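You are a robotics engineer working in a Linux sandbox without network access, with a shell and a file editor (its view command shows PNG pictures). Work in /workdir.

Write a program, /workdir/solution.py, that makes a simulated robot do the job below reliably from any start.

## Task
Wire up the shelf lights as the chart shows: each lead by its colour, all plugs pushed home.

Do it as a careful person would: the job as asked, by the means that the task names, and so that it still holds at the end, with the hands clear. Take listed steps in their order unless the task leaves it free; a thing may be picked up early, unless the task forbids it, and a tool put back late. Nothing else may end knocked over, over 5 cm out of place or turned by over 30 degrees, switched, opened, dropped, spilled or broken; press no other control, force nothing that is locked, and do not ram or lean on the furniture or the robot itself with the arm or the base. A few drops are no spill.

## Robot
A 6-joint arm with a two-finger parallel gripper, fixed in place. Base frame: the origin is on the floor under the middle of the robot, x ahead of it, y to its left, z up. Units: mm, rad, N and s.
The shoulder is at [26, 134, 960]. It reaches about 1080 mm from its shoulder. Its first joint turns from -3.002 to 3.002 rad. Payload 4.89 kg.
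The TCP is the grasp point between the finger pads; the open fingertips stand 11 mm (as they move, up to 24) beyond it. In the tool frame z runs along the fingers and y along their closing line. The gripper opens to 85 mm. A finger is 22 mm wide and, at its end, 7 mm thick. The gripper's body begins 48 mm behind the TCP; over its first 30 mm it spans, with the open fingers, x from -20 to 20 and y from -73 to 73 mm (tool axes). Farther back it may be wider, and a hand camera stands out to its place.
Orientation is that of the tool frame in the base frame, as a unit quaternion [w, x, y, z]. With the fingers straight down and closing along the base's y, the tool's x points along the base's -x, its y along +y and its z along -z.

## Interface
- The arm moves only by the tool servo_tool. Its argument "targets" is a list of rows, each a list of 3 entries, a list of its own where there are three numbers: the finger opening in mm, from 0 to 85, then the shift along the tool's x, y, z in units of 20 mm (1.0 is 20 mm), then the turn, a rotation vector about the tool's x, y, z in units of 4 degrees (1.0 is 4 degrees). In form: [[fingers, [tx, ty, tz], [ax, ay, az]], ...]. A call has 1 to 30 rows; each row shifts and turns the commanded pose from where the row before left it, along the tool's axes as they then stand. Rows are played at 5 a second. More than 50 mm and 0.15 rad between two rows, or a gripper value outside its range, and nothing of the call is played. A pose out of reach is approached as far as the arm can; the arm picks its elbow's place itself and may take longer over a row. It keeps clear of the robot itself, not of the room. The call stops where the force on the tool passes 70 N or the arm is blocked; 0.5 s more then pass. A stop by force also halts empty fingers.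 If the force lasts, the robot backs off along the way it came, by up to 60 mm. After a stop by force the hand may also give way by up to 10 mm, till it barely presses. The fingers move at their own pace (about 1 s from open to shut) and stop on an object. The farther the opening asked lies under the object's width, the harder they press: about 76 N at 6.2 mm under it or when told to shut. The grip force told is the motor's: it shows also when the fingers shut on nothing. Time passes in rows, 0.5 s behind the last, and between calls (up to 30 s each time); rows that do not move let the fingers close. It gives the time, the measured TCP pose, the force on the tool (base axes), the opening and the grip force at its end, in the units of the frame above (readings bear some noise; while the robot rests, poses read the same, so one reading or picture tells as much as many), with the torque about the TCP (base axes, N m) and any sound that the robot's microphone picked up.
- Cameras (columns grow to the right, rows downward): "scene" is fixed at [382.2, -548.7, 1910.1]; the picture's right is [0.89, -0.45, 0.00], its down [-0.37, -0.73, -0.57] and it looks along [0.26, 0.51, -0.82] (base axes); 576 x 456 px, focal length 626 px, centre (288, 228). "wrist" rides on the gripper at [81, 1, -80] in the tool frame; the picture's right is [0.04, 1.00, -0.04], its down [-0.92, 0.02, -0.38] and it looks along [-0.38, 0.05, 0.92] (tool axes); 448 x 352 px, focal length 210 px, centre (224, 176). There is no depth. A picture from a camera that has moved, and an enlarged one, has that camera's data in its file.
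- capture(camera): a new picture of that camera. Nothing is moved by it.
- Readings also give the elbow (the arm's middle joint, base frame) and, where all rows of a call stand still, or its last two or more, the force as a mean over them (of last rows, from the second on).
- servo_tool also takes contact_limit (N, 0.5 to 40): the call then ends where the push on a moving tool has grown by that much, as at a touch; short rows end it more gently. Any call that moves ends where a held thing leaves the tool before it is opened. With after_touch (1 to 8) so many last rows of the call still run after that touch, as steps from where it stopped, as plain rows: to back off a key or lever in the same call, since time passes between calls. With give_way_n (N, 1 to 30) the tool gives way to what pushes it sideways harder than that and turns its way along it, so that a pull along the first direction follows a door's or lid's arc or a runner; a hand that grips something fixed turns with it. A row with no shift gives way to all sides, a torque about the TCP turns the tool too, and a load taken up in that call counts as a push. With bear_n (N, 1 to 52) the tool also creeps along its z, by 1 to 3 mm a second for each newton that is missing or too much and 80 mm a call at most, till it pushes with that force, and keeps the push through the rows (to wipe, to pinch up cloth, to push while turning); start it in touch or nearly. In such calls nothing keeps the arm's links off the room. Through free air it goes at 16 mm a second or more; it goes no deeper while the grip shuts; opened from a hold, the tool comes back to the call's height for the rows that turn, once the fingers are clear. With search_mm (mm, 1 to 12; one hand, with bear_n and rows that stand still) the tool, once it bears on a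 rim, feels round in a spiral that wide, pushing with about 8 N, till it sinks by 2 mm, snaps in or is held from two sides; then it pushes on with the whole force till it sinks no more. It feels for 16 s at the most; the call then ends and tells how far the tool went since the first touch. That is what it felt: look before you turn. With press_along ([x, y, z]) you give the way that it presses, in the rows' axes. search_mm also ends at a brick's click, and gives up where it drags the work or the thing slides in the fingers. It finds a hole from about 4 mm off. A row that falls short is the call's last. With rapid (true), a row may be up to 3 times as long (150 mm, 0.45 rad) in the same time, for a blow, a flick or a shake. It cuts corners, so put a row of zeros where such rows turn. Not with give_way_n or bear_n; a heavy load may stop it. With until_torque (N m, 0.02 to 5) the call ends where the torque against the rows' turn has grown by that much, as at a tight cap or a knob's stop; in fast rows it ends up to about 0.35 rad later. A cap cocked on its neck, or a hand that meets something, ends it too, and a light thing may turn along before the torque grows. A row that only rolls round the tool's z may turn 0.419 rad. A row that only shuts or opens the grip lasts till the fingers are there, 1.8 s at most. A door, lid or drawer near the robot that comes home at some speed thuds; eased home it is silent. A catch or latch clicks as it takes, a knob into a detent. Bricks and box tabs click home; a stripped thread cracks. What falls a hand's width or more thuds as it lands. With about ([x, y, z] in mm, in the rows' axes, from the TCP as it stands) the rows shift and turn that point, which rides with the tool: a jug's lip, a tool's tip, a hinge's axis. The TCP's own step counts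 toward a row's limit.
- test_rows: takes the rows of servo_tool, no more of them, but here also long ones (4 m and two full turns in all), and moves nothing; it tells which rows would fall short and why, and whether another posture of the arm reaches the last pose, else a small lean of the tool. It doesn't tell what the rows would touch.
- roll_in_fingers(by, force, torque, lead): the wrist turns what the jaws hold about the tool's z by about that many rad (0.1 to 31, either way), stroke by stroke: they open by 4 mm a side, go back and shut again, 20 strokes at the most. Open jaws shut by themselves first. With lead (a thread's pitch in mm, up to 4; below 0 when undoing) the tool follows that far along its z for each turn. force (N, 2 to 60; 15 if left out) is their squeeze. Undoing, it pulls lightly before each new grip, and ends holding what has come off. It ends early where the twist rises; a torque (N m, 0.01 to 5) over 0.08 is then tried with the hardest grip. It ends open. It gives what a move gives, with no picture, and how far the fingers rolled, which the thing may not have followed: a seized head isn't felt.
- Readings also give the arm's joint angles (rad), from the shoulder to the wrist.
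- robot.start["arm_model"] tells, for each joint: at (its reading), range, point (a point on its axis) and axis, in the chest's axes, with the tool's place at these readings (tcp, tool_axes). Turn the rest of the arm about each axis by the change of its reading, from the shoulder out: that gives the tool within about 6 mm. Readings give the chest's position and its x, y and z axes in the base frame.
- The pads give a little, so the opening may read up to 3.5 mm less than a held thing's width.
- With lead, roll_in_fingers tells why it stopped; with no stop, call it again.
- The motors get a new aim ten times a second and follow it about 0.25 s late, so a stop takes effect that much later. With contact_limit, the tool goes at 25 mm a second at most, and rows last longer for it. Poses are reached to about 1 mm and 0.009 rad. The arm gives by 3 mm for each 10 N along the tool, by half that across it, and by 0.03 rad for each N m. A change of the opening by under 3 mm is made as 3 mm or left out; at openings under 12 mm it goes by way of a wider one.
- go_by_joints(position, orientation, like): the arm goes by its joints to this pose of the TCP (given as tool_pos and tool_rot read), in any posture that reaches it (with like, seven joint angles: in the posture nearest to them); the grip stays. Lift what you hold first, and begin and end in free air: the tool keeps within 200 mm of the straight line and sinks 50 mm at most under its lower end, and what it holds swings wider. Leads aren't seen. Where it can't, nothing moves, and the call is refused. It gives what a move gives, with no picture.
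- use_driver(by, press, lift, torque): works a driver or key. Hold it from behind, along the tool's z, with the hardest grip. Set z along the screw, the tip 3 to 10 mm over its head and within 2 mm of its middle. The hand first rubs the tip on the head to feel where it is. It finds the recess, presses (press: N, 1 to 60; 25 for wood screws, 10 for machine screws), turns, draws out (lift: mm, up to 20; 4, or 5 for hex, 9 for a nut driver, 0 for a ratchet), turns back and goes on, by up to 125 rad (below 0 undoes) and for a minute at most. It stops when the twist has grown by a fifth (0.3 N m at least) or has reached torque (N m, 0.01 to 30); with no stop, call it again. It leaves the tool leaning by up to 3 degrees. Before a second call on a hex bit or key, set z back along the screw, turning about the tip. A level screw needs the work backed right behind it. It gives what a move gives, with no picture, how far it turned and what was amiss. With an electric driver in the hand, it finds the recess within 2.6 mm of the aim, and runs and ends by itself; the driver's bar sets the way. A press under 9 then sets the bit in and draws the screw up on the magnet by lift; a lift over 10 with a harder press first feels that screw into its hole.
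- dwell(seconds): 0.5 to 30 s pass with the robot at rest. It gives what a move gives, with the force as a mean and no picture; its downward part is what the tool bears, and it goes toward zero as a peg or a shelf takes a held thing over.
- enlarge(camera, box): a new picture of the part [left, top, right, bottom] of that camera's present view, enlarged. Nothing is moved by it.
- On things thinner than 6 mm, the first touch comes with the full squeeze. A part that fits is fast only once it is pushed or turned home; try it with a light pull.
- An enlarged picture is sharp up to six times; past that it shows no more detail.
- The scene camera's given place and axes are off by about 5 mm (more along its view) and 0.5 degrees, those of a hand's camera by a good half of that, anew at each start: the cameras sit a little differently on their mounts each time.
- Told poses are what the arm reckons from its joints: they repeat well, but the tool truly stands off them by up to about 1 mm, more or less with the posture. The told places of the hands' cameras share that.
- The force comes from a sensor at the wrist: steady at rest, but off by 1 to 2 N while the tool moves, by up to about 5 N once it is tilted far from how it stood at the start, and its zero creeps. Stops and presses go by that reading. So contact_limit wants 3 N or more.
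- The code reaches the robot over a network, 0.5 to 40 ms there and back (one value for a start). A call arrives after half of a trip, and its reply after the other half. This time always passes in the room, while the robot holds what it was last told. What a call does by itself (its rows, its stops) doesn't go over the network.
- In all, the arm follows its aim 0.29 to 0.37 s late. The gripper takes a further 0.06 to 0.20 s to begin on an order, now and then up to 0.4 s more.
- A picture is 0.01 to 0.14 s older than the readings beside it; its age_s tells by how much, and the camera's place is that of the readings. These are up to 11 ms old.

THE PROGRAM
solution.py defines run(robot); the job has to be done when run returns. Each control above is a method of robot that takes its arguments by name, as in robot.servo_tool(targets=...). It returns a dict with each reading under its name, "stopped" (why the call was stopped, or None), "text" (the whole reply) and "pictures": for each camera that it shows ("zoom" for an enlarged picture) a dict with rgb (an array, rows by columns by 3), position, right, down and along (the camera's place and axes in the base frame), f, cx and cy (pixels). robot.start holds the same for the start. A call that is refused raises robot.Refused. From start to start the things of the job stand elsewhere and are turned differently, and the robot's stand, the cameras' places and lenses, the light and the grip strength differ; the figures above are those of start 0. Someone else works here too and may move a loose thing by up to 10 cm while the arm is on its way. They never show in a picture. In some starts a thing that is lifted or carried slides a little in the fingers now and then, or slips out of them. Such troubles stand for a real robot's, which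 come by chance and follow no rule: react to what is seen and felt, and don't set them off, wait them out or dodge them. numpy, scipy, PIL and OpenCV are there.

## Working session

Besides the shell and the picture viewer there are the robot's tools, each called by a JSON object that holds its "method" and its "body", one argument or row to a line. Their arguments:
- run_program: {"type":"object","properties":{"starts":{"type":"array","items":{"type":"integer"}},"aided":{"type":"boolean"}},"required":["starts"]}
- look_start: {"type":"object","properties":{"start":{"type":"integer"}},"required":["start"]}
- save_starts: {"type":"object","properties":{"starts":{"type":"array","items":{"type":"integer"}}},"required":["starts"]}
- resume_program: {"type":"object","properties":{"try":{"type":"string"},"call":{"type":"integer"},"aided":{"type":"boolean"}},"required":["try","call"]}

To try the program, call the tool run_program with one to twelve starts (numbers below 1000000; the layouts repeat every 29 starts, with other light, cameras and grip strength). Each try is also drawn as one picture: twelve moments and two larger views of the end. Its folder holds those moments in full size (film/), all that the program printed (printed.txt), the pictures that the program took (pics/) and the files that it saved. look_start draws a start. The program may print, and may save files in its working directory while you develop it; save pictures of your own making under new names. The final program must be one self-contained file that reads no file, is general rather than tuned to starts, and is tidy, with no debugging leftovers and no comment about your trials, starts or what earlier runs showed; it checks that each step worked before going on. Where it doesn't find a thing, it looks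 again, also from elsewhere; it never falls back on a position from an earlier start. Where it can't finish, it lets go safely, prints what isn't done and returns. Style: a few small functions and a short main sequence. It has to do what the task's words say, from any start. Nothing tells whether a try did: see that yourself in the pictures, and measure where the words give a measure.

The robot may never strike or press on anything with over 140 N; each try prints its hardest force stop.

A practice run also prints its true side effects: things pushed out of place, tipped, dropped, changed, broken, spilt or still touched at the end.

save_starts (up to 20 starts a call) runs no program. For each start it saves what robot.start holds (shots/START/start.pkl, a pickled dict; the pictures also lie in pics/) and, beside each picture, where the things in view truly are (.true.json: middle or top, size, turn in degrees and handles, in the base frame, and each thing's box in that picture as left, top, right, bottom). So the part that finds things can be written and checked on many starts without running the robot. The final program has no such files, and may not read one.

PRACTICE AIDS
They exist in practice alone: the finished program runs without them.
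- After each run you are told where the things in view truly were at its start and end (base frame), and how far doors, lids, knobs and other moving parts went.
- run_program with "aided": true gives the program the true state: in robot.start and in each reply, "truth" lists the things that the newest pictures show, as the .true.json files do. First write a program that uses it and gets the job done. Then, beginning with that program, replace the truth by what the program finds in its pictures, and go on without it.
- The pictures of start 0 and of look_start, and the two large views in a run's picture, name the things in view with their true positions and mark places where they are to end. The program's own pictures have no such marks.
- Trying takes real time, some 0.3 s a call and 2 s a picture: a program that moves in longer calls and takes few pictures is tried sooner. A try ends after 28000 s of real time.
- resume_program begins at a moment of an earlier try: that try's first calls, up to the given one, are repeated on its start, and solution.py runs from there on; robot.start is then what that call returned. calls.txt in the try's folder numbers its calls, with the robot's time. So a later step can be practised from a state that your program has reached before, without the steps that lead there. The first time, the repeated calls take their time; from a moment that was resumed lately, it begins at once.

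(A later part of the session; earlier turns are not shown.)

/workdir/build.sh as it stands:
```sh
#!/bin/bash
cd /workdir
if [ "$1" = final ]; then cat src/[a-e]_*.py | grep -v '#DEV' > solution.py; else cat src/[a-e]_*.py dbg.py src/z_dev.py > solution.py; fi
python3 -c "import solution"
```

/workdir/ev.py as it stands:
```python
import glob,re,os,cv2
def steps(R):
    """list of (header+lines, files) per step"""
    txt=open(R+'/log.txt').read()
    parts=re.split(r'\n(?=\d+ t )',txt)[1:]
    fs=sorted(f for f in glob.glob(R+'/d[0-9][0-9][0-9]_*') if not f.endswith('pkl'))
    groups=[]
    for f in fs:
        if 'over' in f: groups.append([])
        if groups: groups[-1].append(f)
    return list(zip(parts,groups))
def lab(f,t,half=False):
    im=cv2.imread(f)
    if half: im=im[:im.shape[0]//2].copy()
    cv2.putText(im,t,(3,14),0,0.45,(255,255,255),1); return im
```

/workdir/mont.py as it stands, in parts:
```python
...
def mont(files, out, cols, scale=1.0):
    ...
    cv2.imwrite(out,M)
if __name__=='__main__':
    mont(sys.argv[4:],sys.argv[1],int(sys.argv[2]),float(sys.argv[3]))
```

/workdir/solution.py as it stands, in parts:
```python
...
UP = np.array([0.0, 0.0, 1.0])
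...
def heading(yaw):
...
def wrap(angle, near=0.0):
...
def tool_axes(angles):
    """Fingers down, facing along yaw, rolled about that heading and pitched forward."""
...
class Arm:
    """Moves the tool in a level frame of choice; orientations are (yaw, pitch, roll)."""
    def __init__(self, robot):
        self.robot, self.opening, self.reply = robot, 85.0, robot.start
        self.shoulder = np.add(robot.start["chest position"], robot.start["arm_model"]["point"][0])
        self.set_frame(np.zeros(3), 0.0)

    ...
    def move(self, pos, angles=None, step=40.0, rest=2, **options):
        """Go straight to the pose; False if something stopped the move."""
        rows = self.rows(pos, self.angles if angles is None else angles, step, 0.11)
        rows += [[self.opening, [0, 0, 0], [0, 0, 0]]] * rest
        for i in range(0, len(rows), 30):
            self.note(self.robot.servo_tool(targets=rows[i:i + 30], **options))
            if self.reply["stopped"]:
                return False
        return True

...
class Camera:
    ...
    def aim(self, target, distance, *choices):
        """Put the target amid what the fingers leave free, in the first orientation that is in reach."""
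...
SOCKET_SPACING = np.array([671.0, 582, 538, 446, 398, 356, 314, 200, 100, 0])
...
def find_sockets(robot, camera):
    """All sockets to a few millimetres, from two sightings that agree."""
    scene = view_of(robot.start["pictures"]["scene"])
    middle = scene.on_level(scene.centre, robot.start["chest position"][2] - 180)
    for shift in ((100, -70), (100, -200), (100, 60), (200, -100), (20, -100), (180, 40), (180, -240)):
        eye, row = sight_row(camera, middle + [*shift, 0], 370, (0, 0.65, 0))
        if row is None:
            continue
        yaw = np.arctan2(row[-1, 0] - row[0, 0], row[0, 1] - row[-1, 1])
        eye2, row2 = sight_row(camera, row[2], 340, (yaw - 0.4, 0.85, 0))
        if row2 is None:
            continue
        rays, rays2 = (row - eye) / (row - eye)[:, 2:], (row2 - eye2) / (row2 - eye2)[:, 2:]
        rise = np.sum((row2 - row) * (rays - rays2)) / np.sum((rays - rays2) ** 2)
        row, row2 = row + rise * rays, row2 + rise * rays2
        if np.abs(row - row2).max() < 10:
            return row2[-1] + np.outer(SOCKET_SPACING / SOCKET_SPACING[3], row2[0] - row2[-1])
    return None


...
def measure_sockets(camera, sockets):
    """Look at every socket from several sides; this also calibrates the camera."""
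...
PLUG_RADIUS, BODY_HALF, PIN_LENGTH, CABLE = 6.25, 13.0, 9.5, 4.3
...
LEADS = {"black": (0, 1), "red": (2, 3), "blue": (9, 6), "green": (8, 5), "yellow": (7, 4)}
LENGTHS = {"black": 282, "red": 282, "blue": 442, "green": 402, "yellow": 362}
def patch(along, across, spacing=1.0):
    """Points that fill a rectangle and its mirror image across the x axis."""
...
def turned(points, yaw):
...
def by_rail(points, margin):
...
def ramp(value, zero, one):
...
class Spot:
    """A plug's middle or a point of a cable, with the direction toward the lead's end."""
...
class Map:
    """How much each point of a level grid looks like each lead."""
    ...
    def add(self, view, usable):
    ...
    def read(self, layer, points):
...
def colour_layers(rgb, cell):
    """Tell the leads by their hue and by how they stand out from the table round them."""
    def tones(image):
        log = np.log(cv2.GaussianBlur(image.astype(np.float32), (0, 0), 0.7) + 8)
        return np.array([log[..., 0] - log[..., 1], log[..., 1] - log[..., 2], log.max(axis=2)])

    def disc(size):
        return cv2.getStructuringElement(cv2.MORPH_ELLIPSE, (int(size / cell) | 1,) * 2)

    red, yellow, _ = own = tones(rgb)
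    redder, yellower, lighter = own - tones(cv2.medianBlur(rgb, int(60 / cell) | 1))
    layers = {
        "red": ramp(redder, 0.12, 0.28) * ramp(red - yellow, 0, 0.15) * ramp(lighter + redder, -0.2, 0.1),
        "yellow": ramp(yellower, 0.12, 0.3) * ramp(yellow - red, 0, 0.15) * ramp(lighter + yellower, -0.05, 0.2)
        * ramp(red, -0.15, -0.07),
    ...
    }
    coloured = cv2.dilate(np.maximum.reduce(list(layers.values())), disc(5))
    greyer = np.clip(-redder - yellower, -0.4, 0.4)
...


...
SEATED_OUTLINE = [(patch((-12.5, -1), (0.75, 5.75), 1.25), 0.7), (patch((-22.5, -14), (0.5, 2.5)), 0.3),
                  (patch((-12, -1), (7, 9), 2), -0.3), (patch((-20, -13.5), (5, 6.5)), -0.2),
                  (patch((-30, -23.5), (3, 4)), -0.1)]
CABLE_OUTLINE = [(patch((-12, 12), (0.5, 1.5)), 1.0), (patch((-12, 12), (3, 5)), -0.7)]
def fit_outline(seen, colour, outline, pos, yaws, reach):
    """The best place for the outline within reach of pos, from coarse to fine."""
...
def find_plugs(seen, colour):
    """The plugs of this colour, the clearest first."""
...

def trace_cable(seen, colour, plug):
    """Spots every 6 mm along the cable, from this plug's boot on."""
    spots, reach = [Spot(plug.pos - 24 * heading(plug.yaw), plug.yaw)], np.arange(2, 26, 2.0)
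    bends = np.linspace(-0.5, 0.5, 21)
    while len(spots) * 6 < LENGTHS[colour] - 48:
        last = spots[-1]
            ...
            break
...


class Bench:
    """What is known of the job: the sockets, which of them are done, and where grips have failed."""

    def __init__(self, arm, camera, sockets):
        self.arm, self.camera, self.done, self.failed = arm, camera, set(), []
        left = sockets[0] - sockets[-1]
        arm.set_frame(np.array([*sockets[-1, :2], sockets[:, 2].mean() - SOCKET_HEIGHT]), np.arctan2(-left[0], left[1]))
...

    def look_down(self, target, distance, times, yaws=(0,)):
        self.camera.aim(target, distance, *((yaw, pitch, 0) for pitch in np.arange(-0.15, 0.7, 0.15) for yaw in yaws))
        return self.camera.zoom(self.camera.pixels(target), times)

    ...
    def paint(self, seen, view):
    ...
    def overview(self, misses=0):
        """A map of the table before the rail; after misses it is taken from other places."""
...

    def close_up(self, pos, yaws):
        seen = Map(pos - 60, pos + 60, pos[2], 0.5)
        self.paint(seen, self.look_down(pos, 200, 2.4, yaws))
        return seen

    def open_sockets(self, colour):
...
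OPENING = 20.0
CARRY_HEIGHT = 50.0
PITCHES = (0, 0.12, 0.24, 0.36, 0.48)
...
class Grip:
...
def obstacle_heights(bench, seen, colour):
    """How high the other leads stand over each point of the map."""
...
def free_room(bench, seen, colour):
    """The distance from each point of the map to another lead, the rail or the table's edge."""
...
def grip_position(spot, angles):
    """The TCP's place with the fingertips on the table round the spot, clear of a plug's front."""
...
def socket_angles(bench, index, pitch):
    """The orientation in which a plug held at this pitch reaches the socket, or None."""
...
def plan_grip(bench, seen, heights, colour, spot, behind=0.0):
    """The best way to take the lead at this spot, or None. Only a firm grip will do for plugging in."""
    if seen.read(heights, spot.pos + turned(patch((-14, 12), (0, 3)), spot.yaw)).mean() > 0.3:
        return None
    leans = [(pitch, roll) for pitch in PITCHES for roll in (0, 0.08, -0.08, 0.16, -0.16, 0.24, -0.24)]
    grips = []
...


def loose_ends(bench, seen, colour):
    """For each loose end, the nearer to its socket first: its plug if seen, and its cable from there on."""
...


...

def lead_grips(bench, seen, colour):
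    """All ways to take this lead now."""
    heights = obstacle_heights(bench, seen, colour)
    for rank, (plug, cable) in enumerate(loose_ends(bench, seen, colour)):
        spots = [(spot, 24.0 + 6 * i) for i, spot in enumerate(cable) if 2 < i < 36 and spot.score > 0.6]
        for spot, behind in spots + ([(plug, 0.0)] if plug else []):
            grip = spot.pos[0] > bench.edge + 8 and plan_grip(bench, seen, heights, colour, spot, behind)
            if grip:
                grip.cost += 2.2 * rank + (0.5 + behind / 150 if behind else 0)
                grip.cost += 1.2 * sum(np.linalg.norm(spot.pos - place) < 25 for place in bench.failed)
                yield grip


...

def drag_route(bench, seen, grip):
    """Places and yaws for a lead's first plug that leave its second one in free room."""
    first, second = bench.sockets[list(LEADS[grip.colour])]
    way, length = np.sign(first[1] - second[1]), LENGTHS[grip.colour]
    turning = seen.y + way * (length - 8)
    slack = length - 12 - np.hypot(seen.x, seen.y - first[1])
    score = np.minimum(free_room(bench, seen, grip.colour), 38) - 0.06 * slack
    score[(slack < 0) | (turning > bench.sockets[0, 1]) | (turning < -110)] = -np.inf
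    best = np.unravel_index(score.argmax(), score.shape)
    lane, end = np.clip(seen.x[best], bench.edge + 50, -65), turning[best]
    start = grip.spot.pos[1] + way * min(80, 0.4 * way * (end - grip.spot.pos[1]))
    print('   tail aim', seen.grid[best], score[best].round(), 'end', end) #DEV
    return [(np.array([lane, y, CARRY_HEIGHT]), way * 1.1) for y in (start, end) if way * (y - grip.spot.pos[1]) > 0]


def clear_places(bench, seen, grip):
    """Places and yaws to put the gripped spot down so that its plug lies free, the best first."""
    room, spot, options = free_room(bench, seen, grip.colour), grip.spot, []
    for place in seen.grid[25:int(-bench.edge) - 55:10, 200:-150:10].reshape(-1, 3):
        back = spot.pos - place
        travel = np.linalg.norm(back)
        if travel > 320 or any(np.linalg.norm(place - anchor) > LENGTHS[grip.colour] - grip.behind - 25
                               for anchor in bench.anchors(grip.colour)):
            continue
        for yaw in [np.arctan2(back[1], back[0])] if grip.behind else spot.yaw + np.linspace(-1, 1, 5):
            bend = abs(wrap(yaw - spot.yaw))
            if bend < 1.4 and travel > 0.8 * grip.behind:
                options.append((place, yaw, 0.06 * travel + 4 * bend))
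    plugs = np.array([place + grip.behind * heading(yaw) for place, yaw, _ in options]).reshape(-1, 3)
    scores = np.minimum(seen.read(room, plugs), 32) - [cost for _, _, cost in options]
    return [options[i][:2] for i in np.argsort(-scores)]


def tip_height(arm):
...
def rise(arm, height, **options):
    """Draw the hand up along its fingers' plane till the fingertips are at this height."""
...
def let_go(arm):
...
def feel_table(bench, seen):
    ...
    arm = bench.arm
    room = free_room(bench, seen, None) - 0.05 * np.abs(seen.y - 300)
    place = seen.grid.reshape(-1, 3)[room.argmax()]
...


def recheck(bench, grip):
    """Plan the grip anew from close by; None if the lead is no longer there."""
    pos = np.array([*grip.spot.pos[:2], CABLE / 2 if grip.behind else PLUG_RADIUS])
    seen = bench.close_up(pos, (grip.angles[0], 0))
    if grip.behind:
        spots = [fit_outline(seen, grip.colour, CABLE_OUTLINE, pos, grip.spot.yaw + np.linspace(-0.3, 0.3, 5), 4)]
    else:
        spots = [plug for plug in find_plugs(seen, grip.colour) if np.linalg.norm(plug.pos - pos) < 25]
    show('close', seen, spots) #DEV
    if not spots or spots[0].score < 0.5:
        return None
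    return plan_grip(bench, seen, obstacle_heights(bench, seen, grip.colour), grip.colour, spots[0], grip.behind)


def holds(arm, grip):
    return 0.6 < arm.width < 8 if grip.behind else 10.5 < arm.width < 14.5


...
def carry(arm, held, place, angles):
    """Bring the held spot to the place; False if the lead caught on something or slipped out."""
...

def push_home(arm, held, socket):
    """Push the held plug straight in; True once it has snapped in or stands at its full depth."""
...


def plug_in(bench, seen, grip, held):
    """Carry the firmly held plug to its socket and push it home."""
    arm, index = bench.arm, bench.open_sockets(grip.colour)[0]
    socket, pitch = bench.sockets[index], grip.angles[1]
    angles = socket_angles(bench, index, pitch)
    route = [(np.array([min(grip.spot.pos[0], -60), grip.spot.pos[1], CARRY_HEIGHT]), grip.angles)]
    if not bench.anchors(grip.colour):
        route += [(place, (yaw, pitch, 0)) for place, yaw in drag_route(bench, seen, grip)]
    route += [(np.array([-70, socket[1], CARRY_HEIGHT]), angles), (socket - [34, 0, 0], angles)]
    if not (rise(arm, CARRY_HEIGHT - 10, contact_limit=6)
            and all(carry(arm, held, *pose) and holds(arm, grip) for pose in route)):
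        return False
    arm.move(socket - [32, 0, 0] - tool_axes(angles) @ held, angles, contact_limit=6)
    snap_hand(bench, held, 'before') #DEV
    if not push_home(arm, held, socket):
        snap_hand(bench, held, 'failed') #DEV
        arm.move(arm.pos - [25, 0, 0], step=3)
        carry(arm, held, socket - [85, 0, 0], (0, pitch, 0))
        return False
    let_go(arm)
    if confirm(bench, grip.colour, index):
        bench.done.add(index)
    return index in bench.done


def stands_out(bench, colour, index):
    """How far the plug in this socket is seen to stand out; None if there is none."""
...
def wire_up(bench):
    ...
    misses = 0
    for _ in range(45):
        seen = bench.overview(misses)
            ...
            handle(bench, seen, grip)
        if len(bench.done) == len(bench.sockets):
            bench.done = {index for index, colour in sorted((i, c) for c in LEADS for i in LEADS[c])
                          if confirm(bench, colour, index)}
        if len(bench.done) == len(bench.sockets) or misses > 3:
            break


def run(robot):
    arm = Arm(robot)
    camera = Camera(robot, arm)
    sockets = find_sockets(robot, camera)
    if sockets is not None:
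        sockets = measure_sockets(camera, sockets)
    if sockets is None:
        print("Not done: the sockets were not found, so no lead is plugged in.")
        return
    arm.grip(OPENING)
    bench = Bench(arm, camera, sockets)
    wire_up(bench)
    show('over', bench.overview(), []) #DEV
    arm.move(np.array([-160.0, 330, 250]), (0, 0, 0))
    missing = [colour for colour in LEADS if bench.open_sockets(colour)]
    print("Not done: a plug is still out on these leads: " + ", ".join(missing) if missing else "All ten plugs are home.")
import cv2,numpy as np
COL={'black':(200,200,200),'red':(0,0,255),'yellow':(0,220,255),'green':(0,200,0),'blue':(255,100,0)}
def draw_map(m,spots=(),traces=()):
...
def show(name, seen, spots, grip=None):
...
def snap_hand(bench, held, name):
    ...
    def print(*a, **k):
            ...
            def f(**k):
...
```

View /workdir/v/a.png

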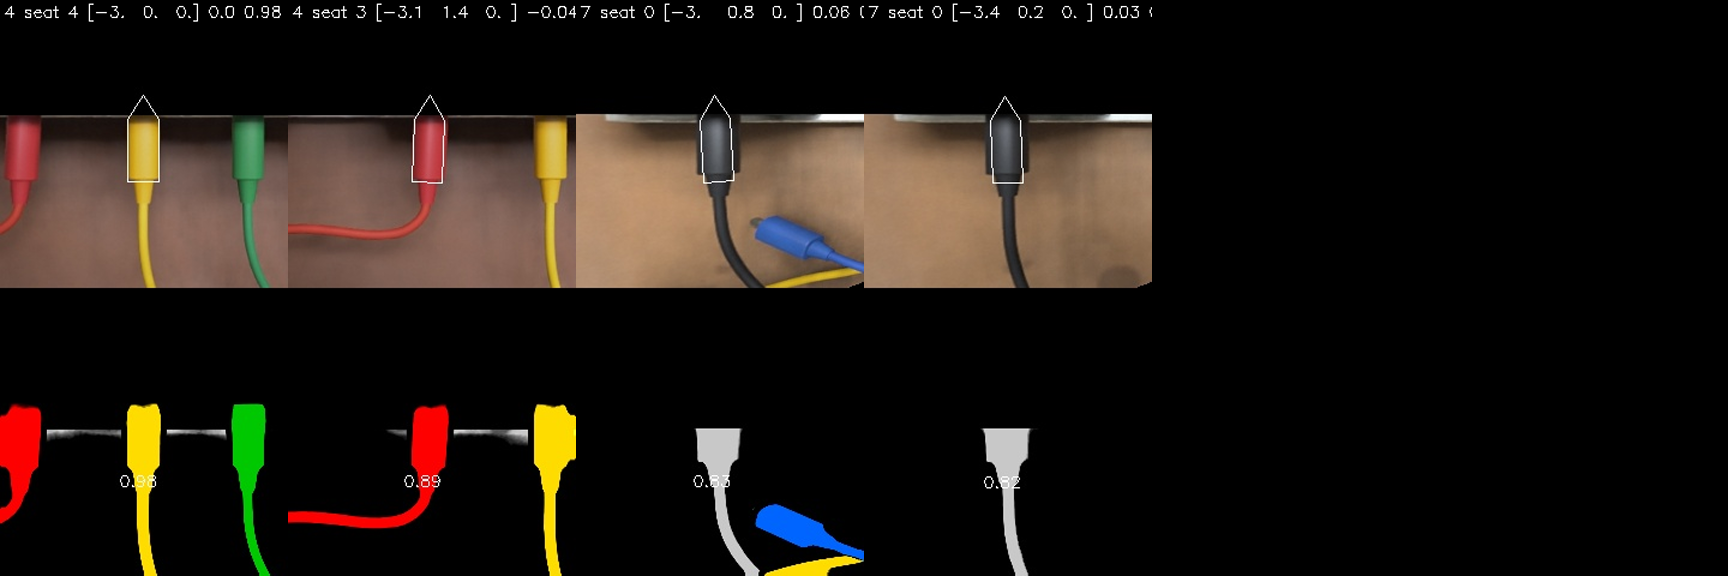

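```bash
cd /workdir && python3 - <<'E'
from ev import *
import mont,numpy as np
st=steps('runs/010_start1')
ims=[lab(st[i][1][0],str(i))[:, :640] for i in (1,4,5,6,8,9,10,36,37)]
mont.mont([i[:280] for i in ims[:6]]+[i[:280] for i in ims[6:]]+[i[280:] for i in ims[6:]],'v/a.png',3,0.85)
E
sed -n '/^9 t/,/^10 t/p' runs/010_start1/log.txt | cut -c1-120
```

```text
9 t 406.2 ('black', array([-43., 591.,   5.]), 0.07, 0.0, True, 2.2)
   recheck (array([-41.3, 590.7,   6.2]), array([0.1, 0. , 0. ]), 0.89, True)
   touch 0.5 off [0.2 0.  0.6] width 12.5
   tail aim [-210. -300.    5.] -inf end -26.0
   push 24 snap False off [-4.3 -0.7  1.9] [-4.4 -1.1  2.3] 12.5
   push 40 snap False off [-1.5 -0.5  2.1] [-5.7 -1.9  3.1] 12.5
   seat 0 [-8.   0.4  0. ] -0.07 0.88
   push 24 snap False off [-8.3  0.3 -0.3] [-1.2 -0.1  3.2] 12.5
   FAILED
10 t 472.4 ('red', array([-30., 251.,   5.]), 1.25, 0.0, False, 4.4)
```

View /workdir/v/a.png

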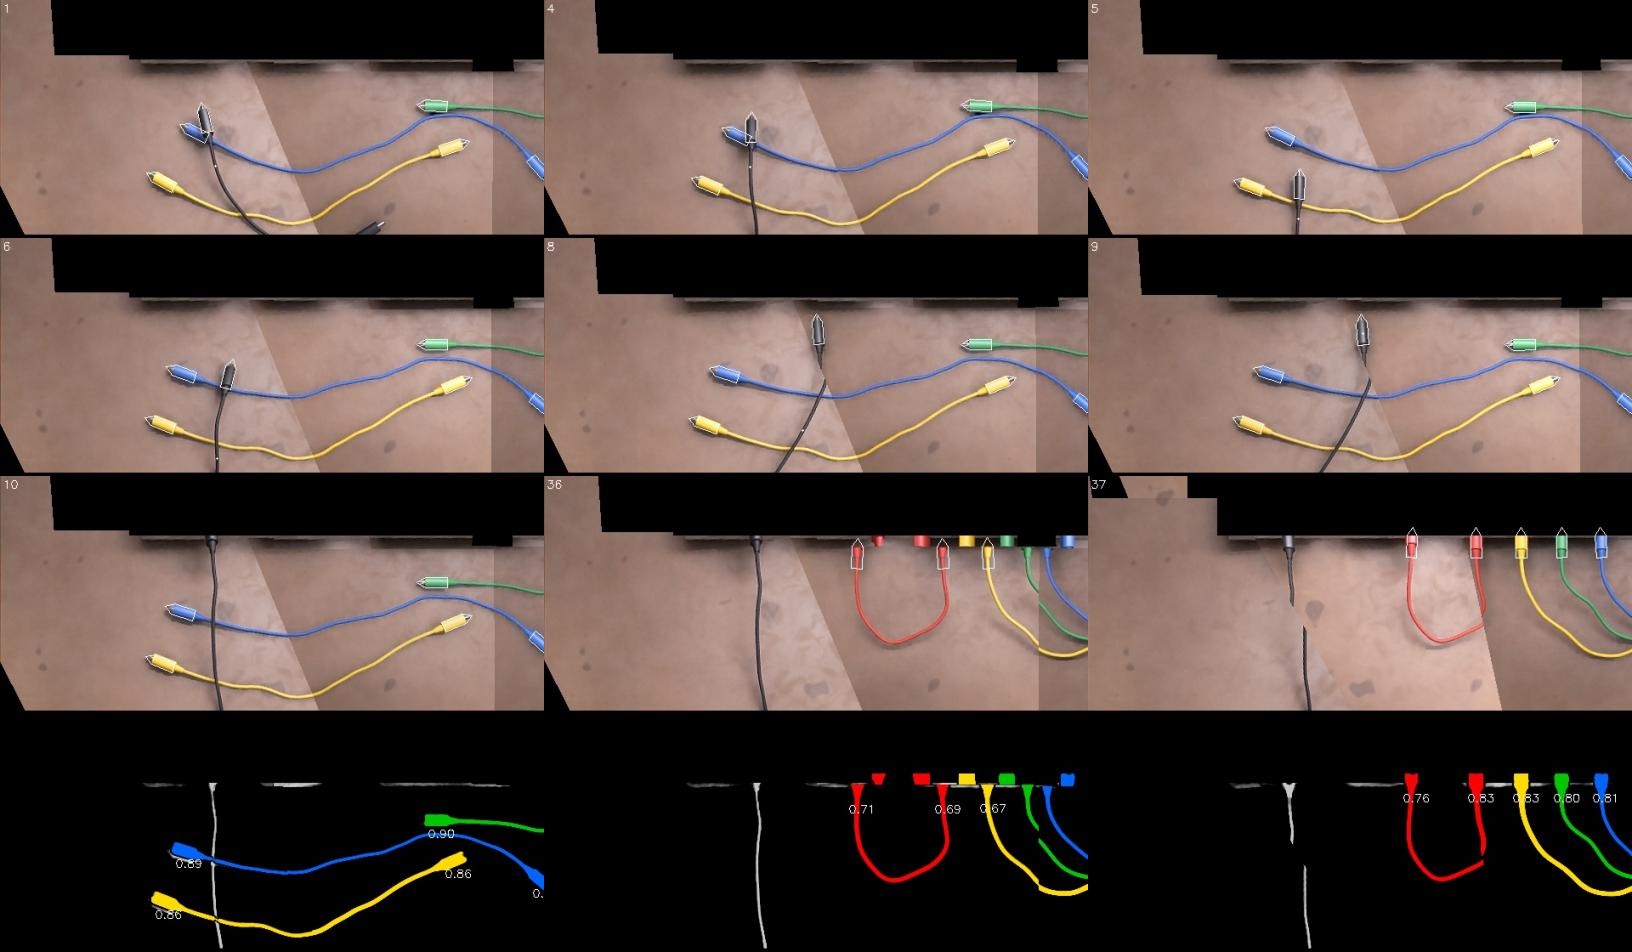

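```bash
cd /workdir && cp -r src src_v1 && python3 - <<'E'
import re
def sub(f,a,b,n=1):
    s=open(f).read(); assert s.count(a)>=1,(f,a); 
    if n==1: assert s.count(a)==1,(f,a)
    open(f,'w').write(s.replace(a,b))
def func(f,name,new):
    s=open(f).read()
    m=re.search(r'^def %s\(.*?(?=^\S|\Z)'%name,s,re.S|re.M) if False else None
    i=s.index('\ndef %s('%name)+1
    m=re.search(r'\n\n\n',s[i:]); j=i+m.start()+1 if m else len(s)
    open(f,'w').write(s[:i]+new.lstrip('\n')+s[j:] if new else s[:i]+s[j+2:])
open('ed.py','w').write('''import re
def sub(f,a,b,n=1):
    s=open(f).read(); assert s.count(a)>=1,(f,a)
    if n==1: assert s.count(a)==1,(f,a)
    open(f,'w').write(s.replace(a,b))
def func(f,name,new):
    s=open(f).read()
    i=s.index('\\ndef %s('%name)+1
    m=re.search(r'\\n\\n\\n',s[i:]); j=i+m.start()+1 if m else len(s)
    open(f,'w').write(s[:i]+new.lstrip('\\n')+s[j:] if new else s[:i]+s[j+2:])
A,B,C,D,E=['src/'+n+'.py' for n in ('a_base','b_survey','c_see','d_plan','e_act')]
''')
E
python3 - <<'EOF'
from ed import *
# survey as generator with retry
sub(B,'"""All sockets to a few millimetres, from two sightings that agree."""','"""Search for the sockets from place to place; each time two sightings agree, give their rough places."""')
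sub(B,'''            return row2[-1] + np.outer(SOCKET_SPACING / SOCKET_SPACING[3], row2[0] - row2[-1])
    return None
''','''            yield row2[-1] + np.outer(SOCKET_SPACING / SOCKET_SPACING[3], row2[0] - row2[-1])
''')
sub(D,'''    """What is known of the job: the sockets, which of them are done, and where grips have failed."""''','''    """What is known of the job: the sockets, which hold a plug, which snapped, and where grips failed."""''')
sub(D,'''        self.arm, self.camera, self.done, self.failed = arm, camera, set(), []
''','''        self.arm, self.camera = arm, camera
        self.plugged, self.snapped, self.gaps, self.failed = set(), set(), {}, []
''')
sub(D,'self.done','self.plugged',0)
sub(D,'''    def look_down(self, target, distance, times, yaws=(0,)):
        self.camera.aim(target, distance, *((yaw, pitch, 0) for pitch in np.arange(-0.15, 0.7, 0.15) for yaw in yaws))''','''    def look_down(self, target, distance, times, yaws=(0,), pitch=-0.15):
        self.camera.aim(target, distance, *((yaw, lean, 0) for lean in np.arange(pitch, 0.7, 0.15) for yaw in yaws))''')
sub(D,'''    def close_up(self, pos, yaws):
        seen = Map(pos - 60, pos + 60, pos[2], 0.5)
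        self.paint(seen, self.look_down(pos, 200, 2.4, yaws))''','''    def close_up(self, pos, *orientation):
        seen = Map(pos - 60, pos + 60, pos[2], 0.5)
        self.paint(seen, self.look_down(pos, 200, 2.4, *orientation))''')
func(D,'loose_ends','''
def hidden_ends(seen, colour, known):
    """The cable from each place on where it is lost from sight, apart from its known ends."""
    labels, count = ndimage.label((seen.layers[colour] > 0.5) & ~by_rail(seen.grid, 25))
    if not count:
        return []
    piece = seen.grid[labels == 1 + np.bincount(labels.flat)[1:].argmax()]
    seed = fit_outline(seen, colour, CABLE_OUTLINE, piece[len(piece) // 5], np.arange(12) * np.pi / 12, 3)
    one, other = (trace_cable(seen, colour, Spot(seed.pos, seed.yaw + turn)) for turn in (0, np.pi))
    cables = [[replace(spot, yaw=spot.yaw + np.pi) for spot in a[::-1]] + b for a, b in ((one, other), (other, one))]
    return [cable for cable in cables if all(np.linalg.norm(cable[0].pos - end) > 65 for end in known)]


def loose_ends(bench, seen, colour):
    """For each loose end, the nearer to its socket first: its spots and how far they lie behind the plug."""
    anchors = bench.anchors(colour)
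    plugs = [plug for plug in find_plugs(seen, colour)
             if all(np.hypot(*(plug.pos - anchor)[:2]) > 45 for anchor in anchors)][:2 - len(anchors)]
    ends = []
    for plug in plugs:
        cable = trace_cable(seen, colour, Spot(plug.pos - 24 * heading(plug.yaw), plug.yaw))
        ends.append([(plug, 0.0)] + [(spot, 24.0 + 6 * i) for i, spot in enumerate(cable) if 2 < i < 36])
    if len(plugs) + len(anchors) < 2:
        for cable in hidden_ends(seen, colour, anchors + [plug.pos for plug in plugs]):
            ends.append([(spot, 60.0 + 6 * i) for i, spot in enumerate(cable[:30])])
    first, second = bench.sockets[list(LEADS[colour]), 1]
    return sorted(ends, key=lambda end: end[0][0].pos[1] * (second - first))
''')
func(D,'reverse','')
func(D,'lead_grips','''
def lead_grips(bench, seen, colour):
    """All ways to take this lead now."""
    heights = obstacle_heights(bench, seen, colour)
    for rank, end in enumerate(loose_ends(bench, seen, colour)):
        for spot, behind in end:
            grip = plan_grip(bench, seen, heights, colour, spot, behind)
            if grip:
                grip.cost += 2.2 * rank + (0.5 + behind / 150 if behind else 0)
                grip.cost += 1.2 * sum(np.linalg.norm(spot.pos - place) < 25 for place in bench.failed)
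                yield grip
''')
sub(D,'''    if seen.read(heights, spot.pos + turned(patch((-14, 12), (0, 3)), spot.yaw)).mean() > 0.3:
        return None
''','''    crossed = seen.read(heights, spot.pos + turned(patch((-14, 12), (0, 3)), spot.yaw)).mean() > 0.3
    if crossed or spot.score < 0.6 or spot.pos[0] < bench.edge + 8:
        return None
''')
sub(C,'''def trace_cable(seen, colour, plug):
    """Spots every 6 mm along the cable, from this plug's boot on."""
    spots, reach = [Spot(plug.pos - 24 * heading(plug.yaw), plug.yaw)], np.arange(2, 26, 2.0)
    bends = np.linspace(-0.5, 0.5, 21)
''','''def trace_cable(seen, colour, start):
    """Spots every 6 mm along the cable, backward from this one."""
    spots, reach, bends = [start], np.arange(2, 26, 2.0), np.linspace(-0.5, 0.5, 21)
''')
func(D,'drag_route','''
def drag_route(bench, seen, grip):
    """Places and yaws for a lead's first plug that leave its second one in free room, not beyond a plugged lead."""
    first, second = bench.sockets[list(LEADS[grip.colour]), 1]
    way, length = np.sign(first - second), LENGTHS[grip.colour]
    turning = seen.y + way * (length - 8)
    slack = length - 12 - np.hypot(seen.x, seen.y - first)
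    score = np.minimum(free_room(bench, seen, grip.colour), 38) - np.maximum(0.06 * slack, -0.3 * slack)
    for y in bench.sockets[list(bench.plugged), 1]:
        score -= 30 * (way * (second - y) > 0) * (way * (seen.y - y) < 35)
    score[(turning > bench.sockets[0, 1] + 15) | (turning < -110)] = -np.inf
    best = np.unravel_index(score.argmax(), score.shape)
    lane, end = np.clip(seen.x[best] + 15, bench.edge + 75, -65), turning[best]
    start = grip.spot.pos[1] + way * min(80, 0.4 * way * (end - grip.spot.pos[1]))
    print('   tail aim', seen.grid[best], score[best].round(), 'end', end) #DEV
    return [(np.array([lane, y, CARRY_HEIGHT]), way * 1.4) for y in (start, end) if way * (y - grip.spot.pos[1]) > 0]
''')
func(D,'clear_places','''
def clear_places(bench, seen, grip):
    """Places and yaws to put the gripped spot down so that its plug lies free, the best first."""
    room, spot, options = free_room(bench, seen, grip.colour), grip.spot, []
    for place in seen.grid[25:int(-bench.edge) - 55:10, 200:-150:10].reshape(-1, 3):
        back = spot.pos - place
        travel = np.linalg.norm(back)
        if travel > 320 or any(np.linalg.norm(place - anchor) > LENGTHS[grip.colour] - grip.behind - 25
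                               for anchor in bench.anchors(grip.colour)):
            continue
        for yaw in [np.arctan2(back[1], back[0])] if grip.behind else spot.yaw + np.linspace(-1, 1, 5):
            bend, overhang = abs(wrap(yaw - spot.yaw)), max(0, bench.edge + 30 - place[0] + 90 * np.cos(yaw))
            if bend < 1.4 and travel > 0.8 * grip.behind:
                options.append((place, yaw, 0.06 * travel + 4 * bend + 0.2 * overhang))
    plugs = np.array([place + grip.behind * heading(yaw) for place, yaw, _ in options]).reshape(-1, 3)
    scores = np.minimum(seen.read(room, plugs), 32) - [cost for _, _, cost in options]
    return [options[i][:2] for i in np.argsort(-scores)]
''')
sub(E,'''    room = free_room(bench, seen, None) - 0.05 * np.abs(seen.y - 300)''','''    room = np.minimum(free_room(bench, seen, None), 35) - 0.04 * np.abs(seen.y - 250)''')
func(E,'recheck','''
def recheck(bench, grip):
    """Plan the grip anew from close by; None if the lead is no longer there."""
    colour, yaw = grip.colour, grip.spot.yaw
    pos = np.array([*grip.spot.pos[:2], CABLE / 2 if grip.behind else PLUG_RADIUS])
    seen = bench.close_up(pos, (grip.angles[0], 0))
    if grip.behind:
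        spot = fit_outline(seen, colour, CABLE_OUTLINE, pos, yaw + np.linspace(-0.3, 0.3, 5), 4)
        spots = [fit_outline(seen, colour, CABLE_OUTLINE, s.pos, [s.yaw], 1) for s in trace_cable(seen, colour, spot)[:6]]
    else:
        spots = [plug for plug in find_plugs(seen, colour) if np.linalg.norm(plug.pos - pos) < 25][:1]
    show('close', seen, spots) #DEV
    heights = obstacle_heights(bench, seen, colour)
    grips = (plan_grip(bench, seen, heights, colour, spot, grip.behind + 6 * i) for i, spot in enumerate(spots))
    return next(filter(None, grips), None)
''')
sub(E,'10.5 < arm.width < 14.5','10.5 < arm.width < 15')
func(E,'push_home','''
def press(arm, force):
    """Shift the hand a little toward pushing into the socket with this force, and not sideways."""
    arm.move(arm.pos + np.clip((arm.force + [force, 0, 0]) / [5, 8, 8], -4, 3), step=1.5)


def push_home(bench, index, held):
    """Push the held plug in, harder step by step till it snaps. False if its pin finds no way in."""
    arm = bench.arm
    home = bench.sockets[index] - [BODY_HALF, 0, 0] - arm.axes @ held
    snaps = arm.snaps

    def entered():
        return arm.snaps > snaps or home[0] - arm.pos[0] < PIN_LENGTH - 2

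    arm.move(home + [12, 0, 0], step=1.2, rest=0, contact_limit=24)
    print('   push snap', arm.snaps - snaps, 'off', (arm.pos - home).round(1), arm.force.round(1), arm.width) #DEV
    if not entered():
        arm.move(arm.pos, bear_n=20, search_mm=5, press_along=list(arm.axes[0]))
        print('   search snap', arm.snaps - snaps, 'off', (arm.pos - home).round(1), arm.force.round(1), arm.width) #DEV
    for _ in range(10):
        if arm.snaps == snaps and entered() and arm.force[0] > -56:
            press(arm, 64)
            print('      press', arm.snaps - snaps, 'off', (arm.pos - home).round(1), arm.force.round(1), arm.width) #DEV
    for _ in range(10):
        if arm.force[0] < -7:
            press(arm, 0)
            print('      ease', (arm.pos - home).round(1), arm.force.round(1), arm.width) #DEV
    if arm.snaps > snaps:
        bench.snapped.add(index)
    return entered()
''')
func(E,'plug_in','''
def plug_in(bench, seen, grip, held):
    """Carry the firmly held plug to its socket and push it home."""
    arm, index = bench.arm, bench.open_sockets(grip.colour)[0]
    socket, pitch = bench.sockets[index], grip.angles[1]
    angles = socket_angles(bench, index, pitch)
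    route = [(np.array([min(grip.spot.pos[0], -60), grip.spot.pos[1], CARRY_HEIGHT]), grip.angles)]
    if not bench.anchors(grip.colour):
        route += [(place, (yaw, pitch, 0)) for place, yaw in drag_route(bench, seen, grip)]
    route += [(np.array([-70, socket[1], CARRY_HEIGHT]), angles), (socket - [34, 0, 0], angles)]
    if not (rise(arm, CARRY_HEIGHT - 10, contact_limit=6)
            and all(carry(arm, held, *pose) and holds(arm, grip) for pose in route)):
        return False
    arm.move(socket - [32, 0, 0] - tool_axes(angles) @ held, angles, contact_limit=6)
    snap_hand(bench, held, 'before') #DEV
    if not (holds(arm, grip) and push_home(bench, index, held)):
        snap_hand(bench, held, 'failed') #DEV
        arm.move(arm.pos - [40, 0, 0], step=3)
        outward = np.sign(socket[1] - bench.sockets[list(LEADS[grip.colour]), 1].mean())
        carry(arm, held, socket - [70, 0, 0], (outward * (-1.2 if bench.anchors(grip.colour) else 1.2), pitch, 0))
        return False
    let_go(arm)
    bench.plugged.add(index)
    confirm(bench, index)
    return index in bench.plugged
''')
func(E,'stands_out','''
def stands_out(bench, index):
    """How far the plug in this socket is seen to stand out; None if none of its colour is seen."""
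    colour = next(colour for colour in LEADS if index in LEADS[colour])
    middle = bench.sockets[index] - [BODY_HALF, 0, 0]
    seen = bench.close_up(middle, (np.pi / 2,), 0.15)
    plug = fit_outline(seen, colour, SEATED_OUTLINE, middle - [3, 0, 0], [0], 4)
    show('seat', seen, [plug]) #DEV
    print('   seat', index, (plug.pos - middle).round(1), round(plug.yaw, 2), round(plug.score, 2)) #DEV
    return middle[0] - plug.pos[0] if plug.score > 0.55 and abs(plug.pos[1] - middle[1]) < 3 else None


def push_again(bench, index):
    """Grip the plug where it sits and push it home; False if the fingers shut on no plug."""
    arm, plug = bench.arm, Spot(PLUG_RADIUS * UP, 0)
    angles = next(filter(None, (socket_angles(bench, index, pitch) for pitch in PITCHES)))
    level = (0, angles[1], 0)
    held = (plug.pos - grip_position(plug, level)) @ tool_axes(level)
    pos = bench.sockets[index] - [BODY_HALF + 4, 0, 0] - tool_axes(angles) @ held
    arm.move(pos - 50 * tool_axes(angles)[:, 2], angles)
    if arm.move(pos, angles, step=5, contact_limit=5):
        arm.grip(0)
    found = arm.width > 10.5
    print('   again', index, arm.width) #DEV
    if found and arm.opening == 0:
        push_home(bench, index, held)
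    let_go(arm)
    return found
''')
func(E,'confirm','''
def confirm(bench, index):
    """A plug that snapped in and is seen not to have moved since is home; any other is pushed again."""
    gap = stands_out(bench, index)
    if index in bench.snapped and gap is not None and gap < bench.gaps.setdefault(index, gap) + 1.5:
        return
    bench.gaps.pop(index, None)
    if not push_again(bench, index):
        bench.plugged.discard(index)
        bench.snapped.discard(index)
''')
sub(E,'''        if len(bench.done) == len(bench.sockets):
            bench.done = {index for index, colour in sorted((i, c) for c in LEADS for i in LEADS[c])
                          if confirm(bench, colour, index)}
        if len(bench.done) == len(bench.sockets) or misses > 3:
''','''        if len(bench.plugged) == len(bench.sockets) or misses == 2:
            for index in sorted(bench.plugged):
                confirm(bench, index)
        if len(bench.plugged) == len(bench.sockets) or misses > 4:
''')
sub(E,'range(45)','range(60)')
func(E,'run','''
def run(robot):
    arm = Arm(robot)
    camera = Camera(robot, arm)
    measured = (measure_sockets(camera, rough) for rough in find_sockets(robot, camera))
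    sockets = next((found for found in measured if found is not None), None)
    if sockets is None:
        print("Not done: the sockets were not found, so no lead is plugged in.")
        return
    arm.grip(OPENING)
    bench = Bench(arm, camera, sockets)
    wire_up(bench)
    show('over', bench.overview(), []) #DEV
    arm.move(np.array([-160.0, 330, 250]), (0, 0, 0))
    missing = ", ".join(colour for colour in LEADS if not bench.snapped.issuperset(LEADS[colour]))
    print(f"Not done: a plug has not snapped home on these leads: {missing}." if missing else "All ten plugs are home.")
''')
sub(A,'''        self.robot, self.opening, self.reply = robot, 85.0, robot.start
''','''        self.robot, self.opening, self.reply, self.snaps = robot, 85.0, robot.start, 0
''')
sub(A,'''            if self.reply["stopped"]:''','''            self.snaps += "snap" in self.reply["text"].partition("heard:")[2].split("\\n")[0]
            if self.reply["stopped"]:''')
EOF
./build.sh && cat > tc.py <<'E'
import sys,glob,cv2,numpy as np,importlib.util,mont,re
from ev import *
def load(p):
    sp=importlib.util.spec_from_file_location(p[:-3],p); m=importlib.util.module_from_spec(sp); sys.modules[p[:-3]]=m; sp.loader.exec_module(m); return m
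def mapof(S,f,cell=0.5):
    im=cv2.imread(f); im=im[:im.shape[0]//2][::-1,::-1,::-1].copy()
    m=S.Map((-1000,0),(-1000+im.shape[0]*cell,im.shape[1]*cell),5,cell)
    ok=cv2.erode((im.max(2)>8).astype(np.uint8),np.ones((3,3)))>0
    ok=cv2.morphologyEx(ok.astype(np.uint8),cv2.MORPH_CLOSE,np.ones((31,31)))>0
    m.rgb=im.copy(); im[~ok]=np.median(im[ok],0); m.layers=S.colour_layers(im,cell); return m
if __name__=='__main__':
    S=load('solution.py'); res=[]
    for R in sum((sorted(glob.glob('runs/%s_start*'%n)) for n in sys.argv[1:]),[]):
        for t,g in steps(R):
            h=t.split('\n')[0]
            if re.search(r', 0.0, (True|False)',h):
                c=h.split("'")[1]; f=[f for f in g if 'close' in f][0]; m=mapof(S,f); p=S.find_plugs(m,c)
                res.append((p[0].score if p else 0,c,f,m,p))
    for c in S.LEADS: print(c,np.round(np.percentile([r[0] for r in res if r[1]==c],[0,10,50])*100))
    res.sort(key=lambda r:r[0])
    ims=[]
    for r in res[:16]:
        im=S.draw_map(r[3],r[4]); cv2.putText(im,r[2][5:-10],(3,14),0,0.45,(255,255,255),1); ims.append(im)
    mont.mont(ims,'v/a.png',8,0.95)
E
python3 tc.py 009 010
```

```text
black [77. 82. 89.]
red [91. 92. 94.]
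blue [82. 88. 93.]
green [85. 94. 97.]
yellow [ 0.  0. 90.]
```

View /workdir/v/a.png

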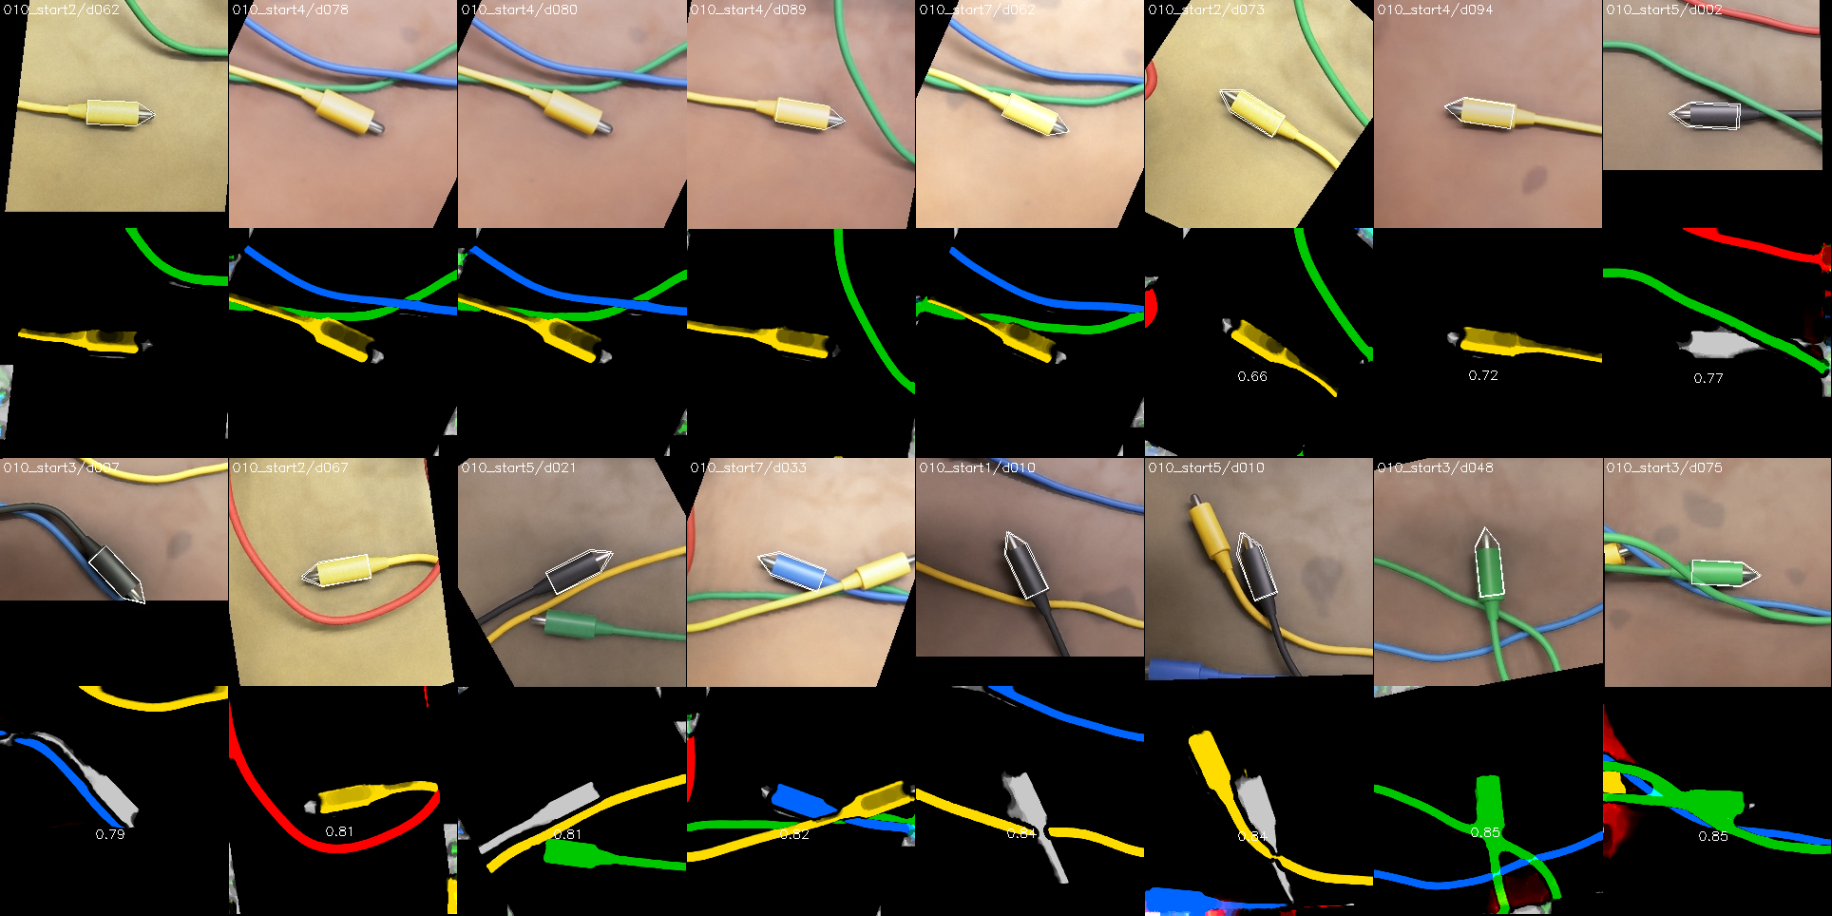

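```bash
cd /workdir && python3 - <<'EOF'
from ed import *
sub(C,'''    coloured = cv2.dilate(''','''    glare = ramp(lighter - redder + 0.3 * yellower, 0.05, 0.13) * ramp(red, -0.12, -0.06) * ramp(yellow, -0.03, 0.03)
    layers["yellow"] = np.maximum(layers["yellow"], glare * cv2.dilate(layers["yellow"], disc(17)))
    coloured = cv2.dilate(''')
EOF
./build.sh; ls runs/010_start4/pics | sed -n '1,3p;200,203p'; cat > tc.py <<'E'
import sys,glob,cv2,numpy as np,json,mont,re
from ev import *
import solution as S
def closeups(R):
    js=sorted(glob.glob(R+'/pics/*zoom*.json'),key=lambda f:int(re.findall(r'(\d+)_',f.split('/')[-1])[0]))
    js=[j for j in js if 'true' not in j]
    fs=[json.load(open(j)) for j in js]; key=[k for k in fs[0] if k.startswith('f')][0]
    f0=fs[0][key]/2
    pics=[j[:-4]+'png' for j,d in zip(js,fs) if abs(d[key]/f0-2.4)<0.1]
    ds=sorted(glob.glob(R+'/d*_close.jpg')+glob.glob(R+'/d*_seat.jpg'))
    return dict(zip(ds,pics))
def mapof(f,cell=0.4):
    im=cv2.imread(f)[...,::-1].copy()[26:326,74:374]
    m=S.Map((-1000,0),(-1000+im.shape[0]*cell-.01,im.shape[1]*cell-.01),5,cell)
    m.rgb=im.copy(); m.layers=S.colour_layers(im,cell); return m
if __name__=='__main__':
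    res=[]
    for R in sum((sorted(glob.glob('runs/%s_start*'%n)) for n in sys.argv[2:]),[]):
        cu=closeups(R)
        for t,g in steps(R):
            h=t.split('\n')[0]
            if re.search(r', 0.0, (True|False)',h):
                c=h.split("'")[1]; f=[f for f in g if 'close' in f][0]
                if f in cu and c in sys.argv[1]:
                    m=mapof(cu[f]); p=[q for q in S.find_plugs(m,c) if np.linalg.norm(q.pos[:2]-[-940,60])<25]
                    res.append((p[0].score if p else 0,c,f,m,p))
    for c in sys.argv[1].split(','): print(c,np.round(np.percentile([r[0] for r in res if r[1]==c],[0,10,50])*100))
    res.sort(key=lambda r:r[0])
    ims=[]
    for r in res[:16]:
        im=S.draw_map(r[3],r[4]); cv2.putText(im,r[2][5:-10],(3,14),0,0.5,(255,255,255),1); ims.append(im)
    mont.mont(ims,'v/a.png',8,0.7)
E
python3 tc.py yellow 009 010
```

```text
000_scene.json
000_scene.png
000_wrist.json
283_zoom.png
288_zoom.json
288_zoom.png
292_zoom.json
yellow [75. 79. 86.]
```

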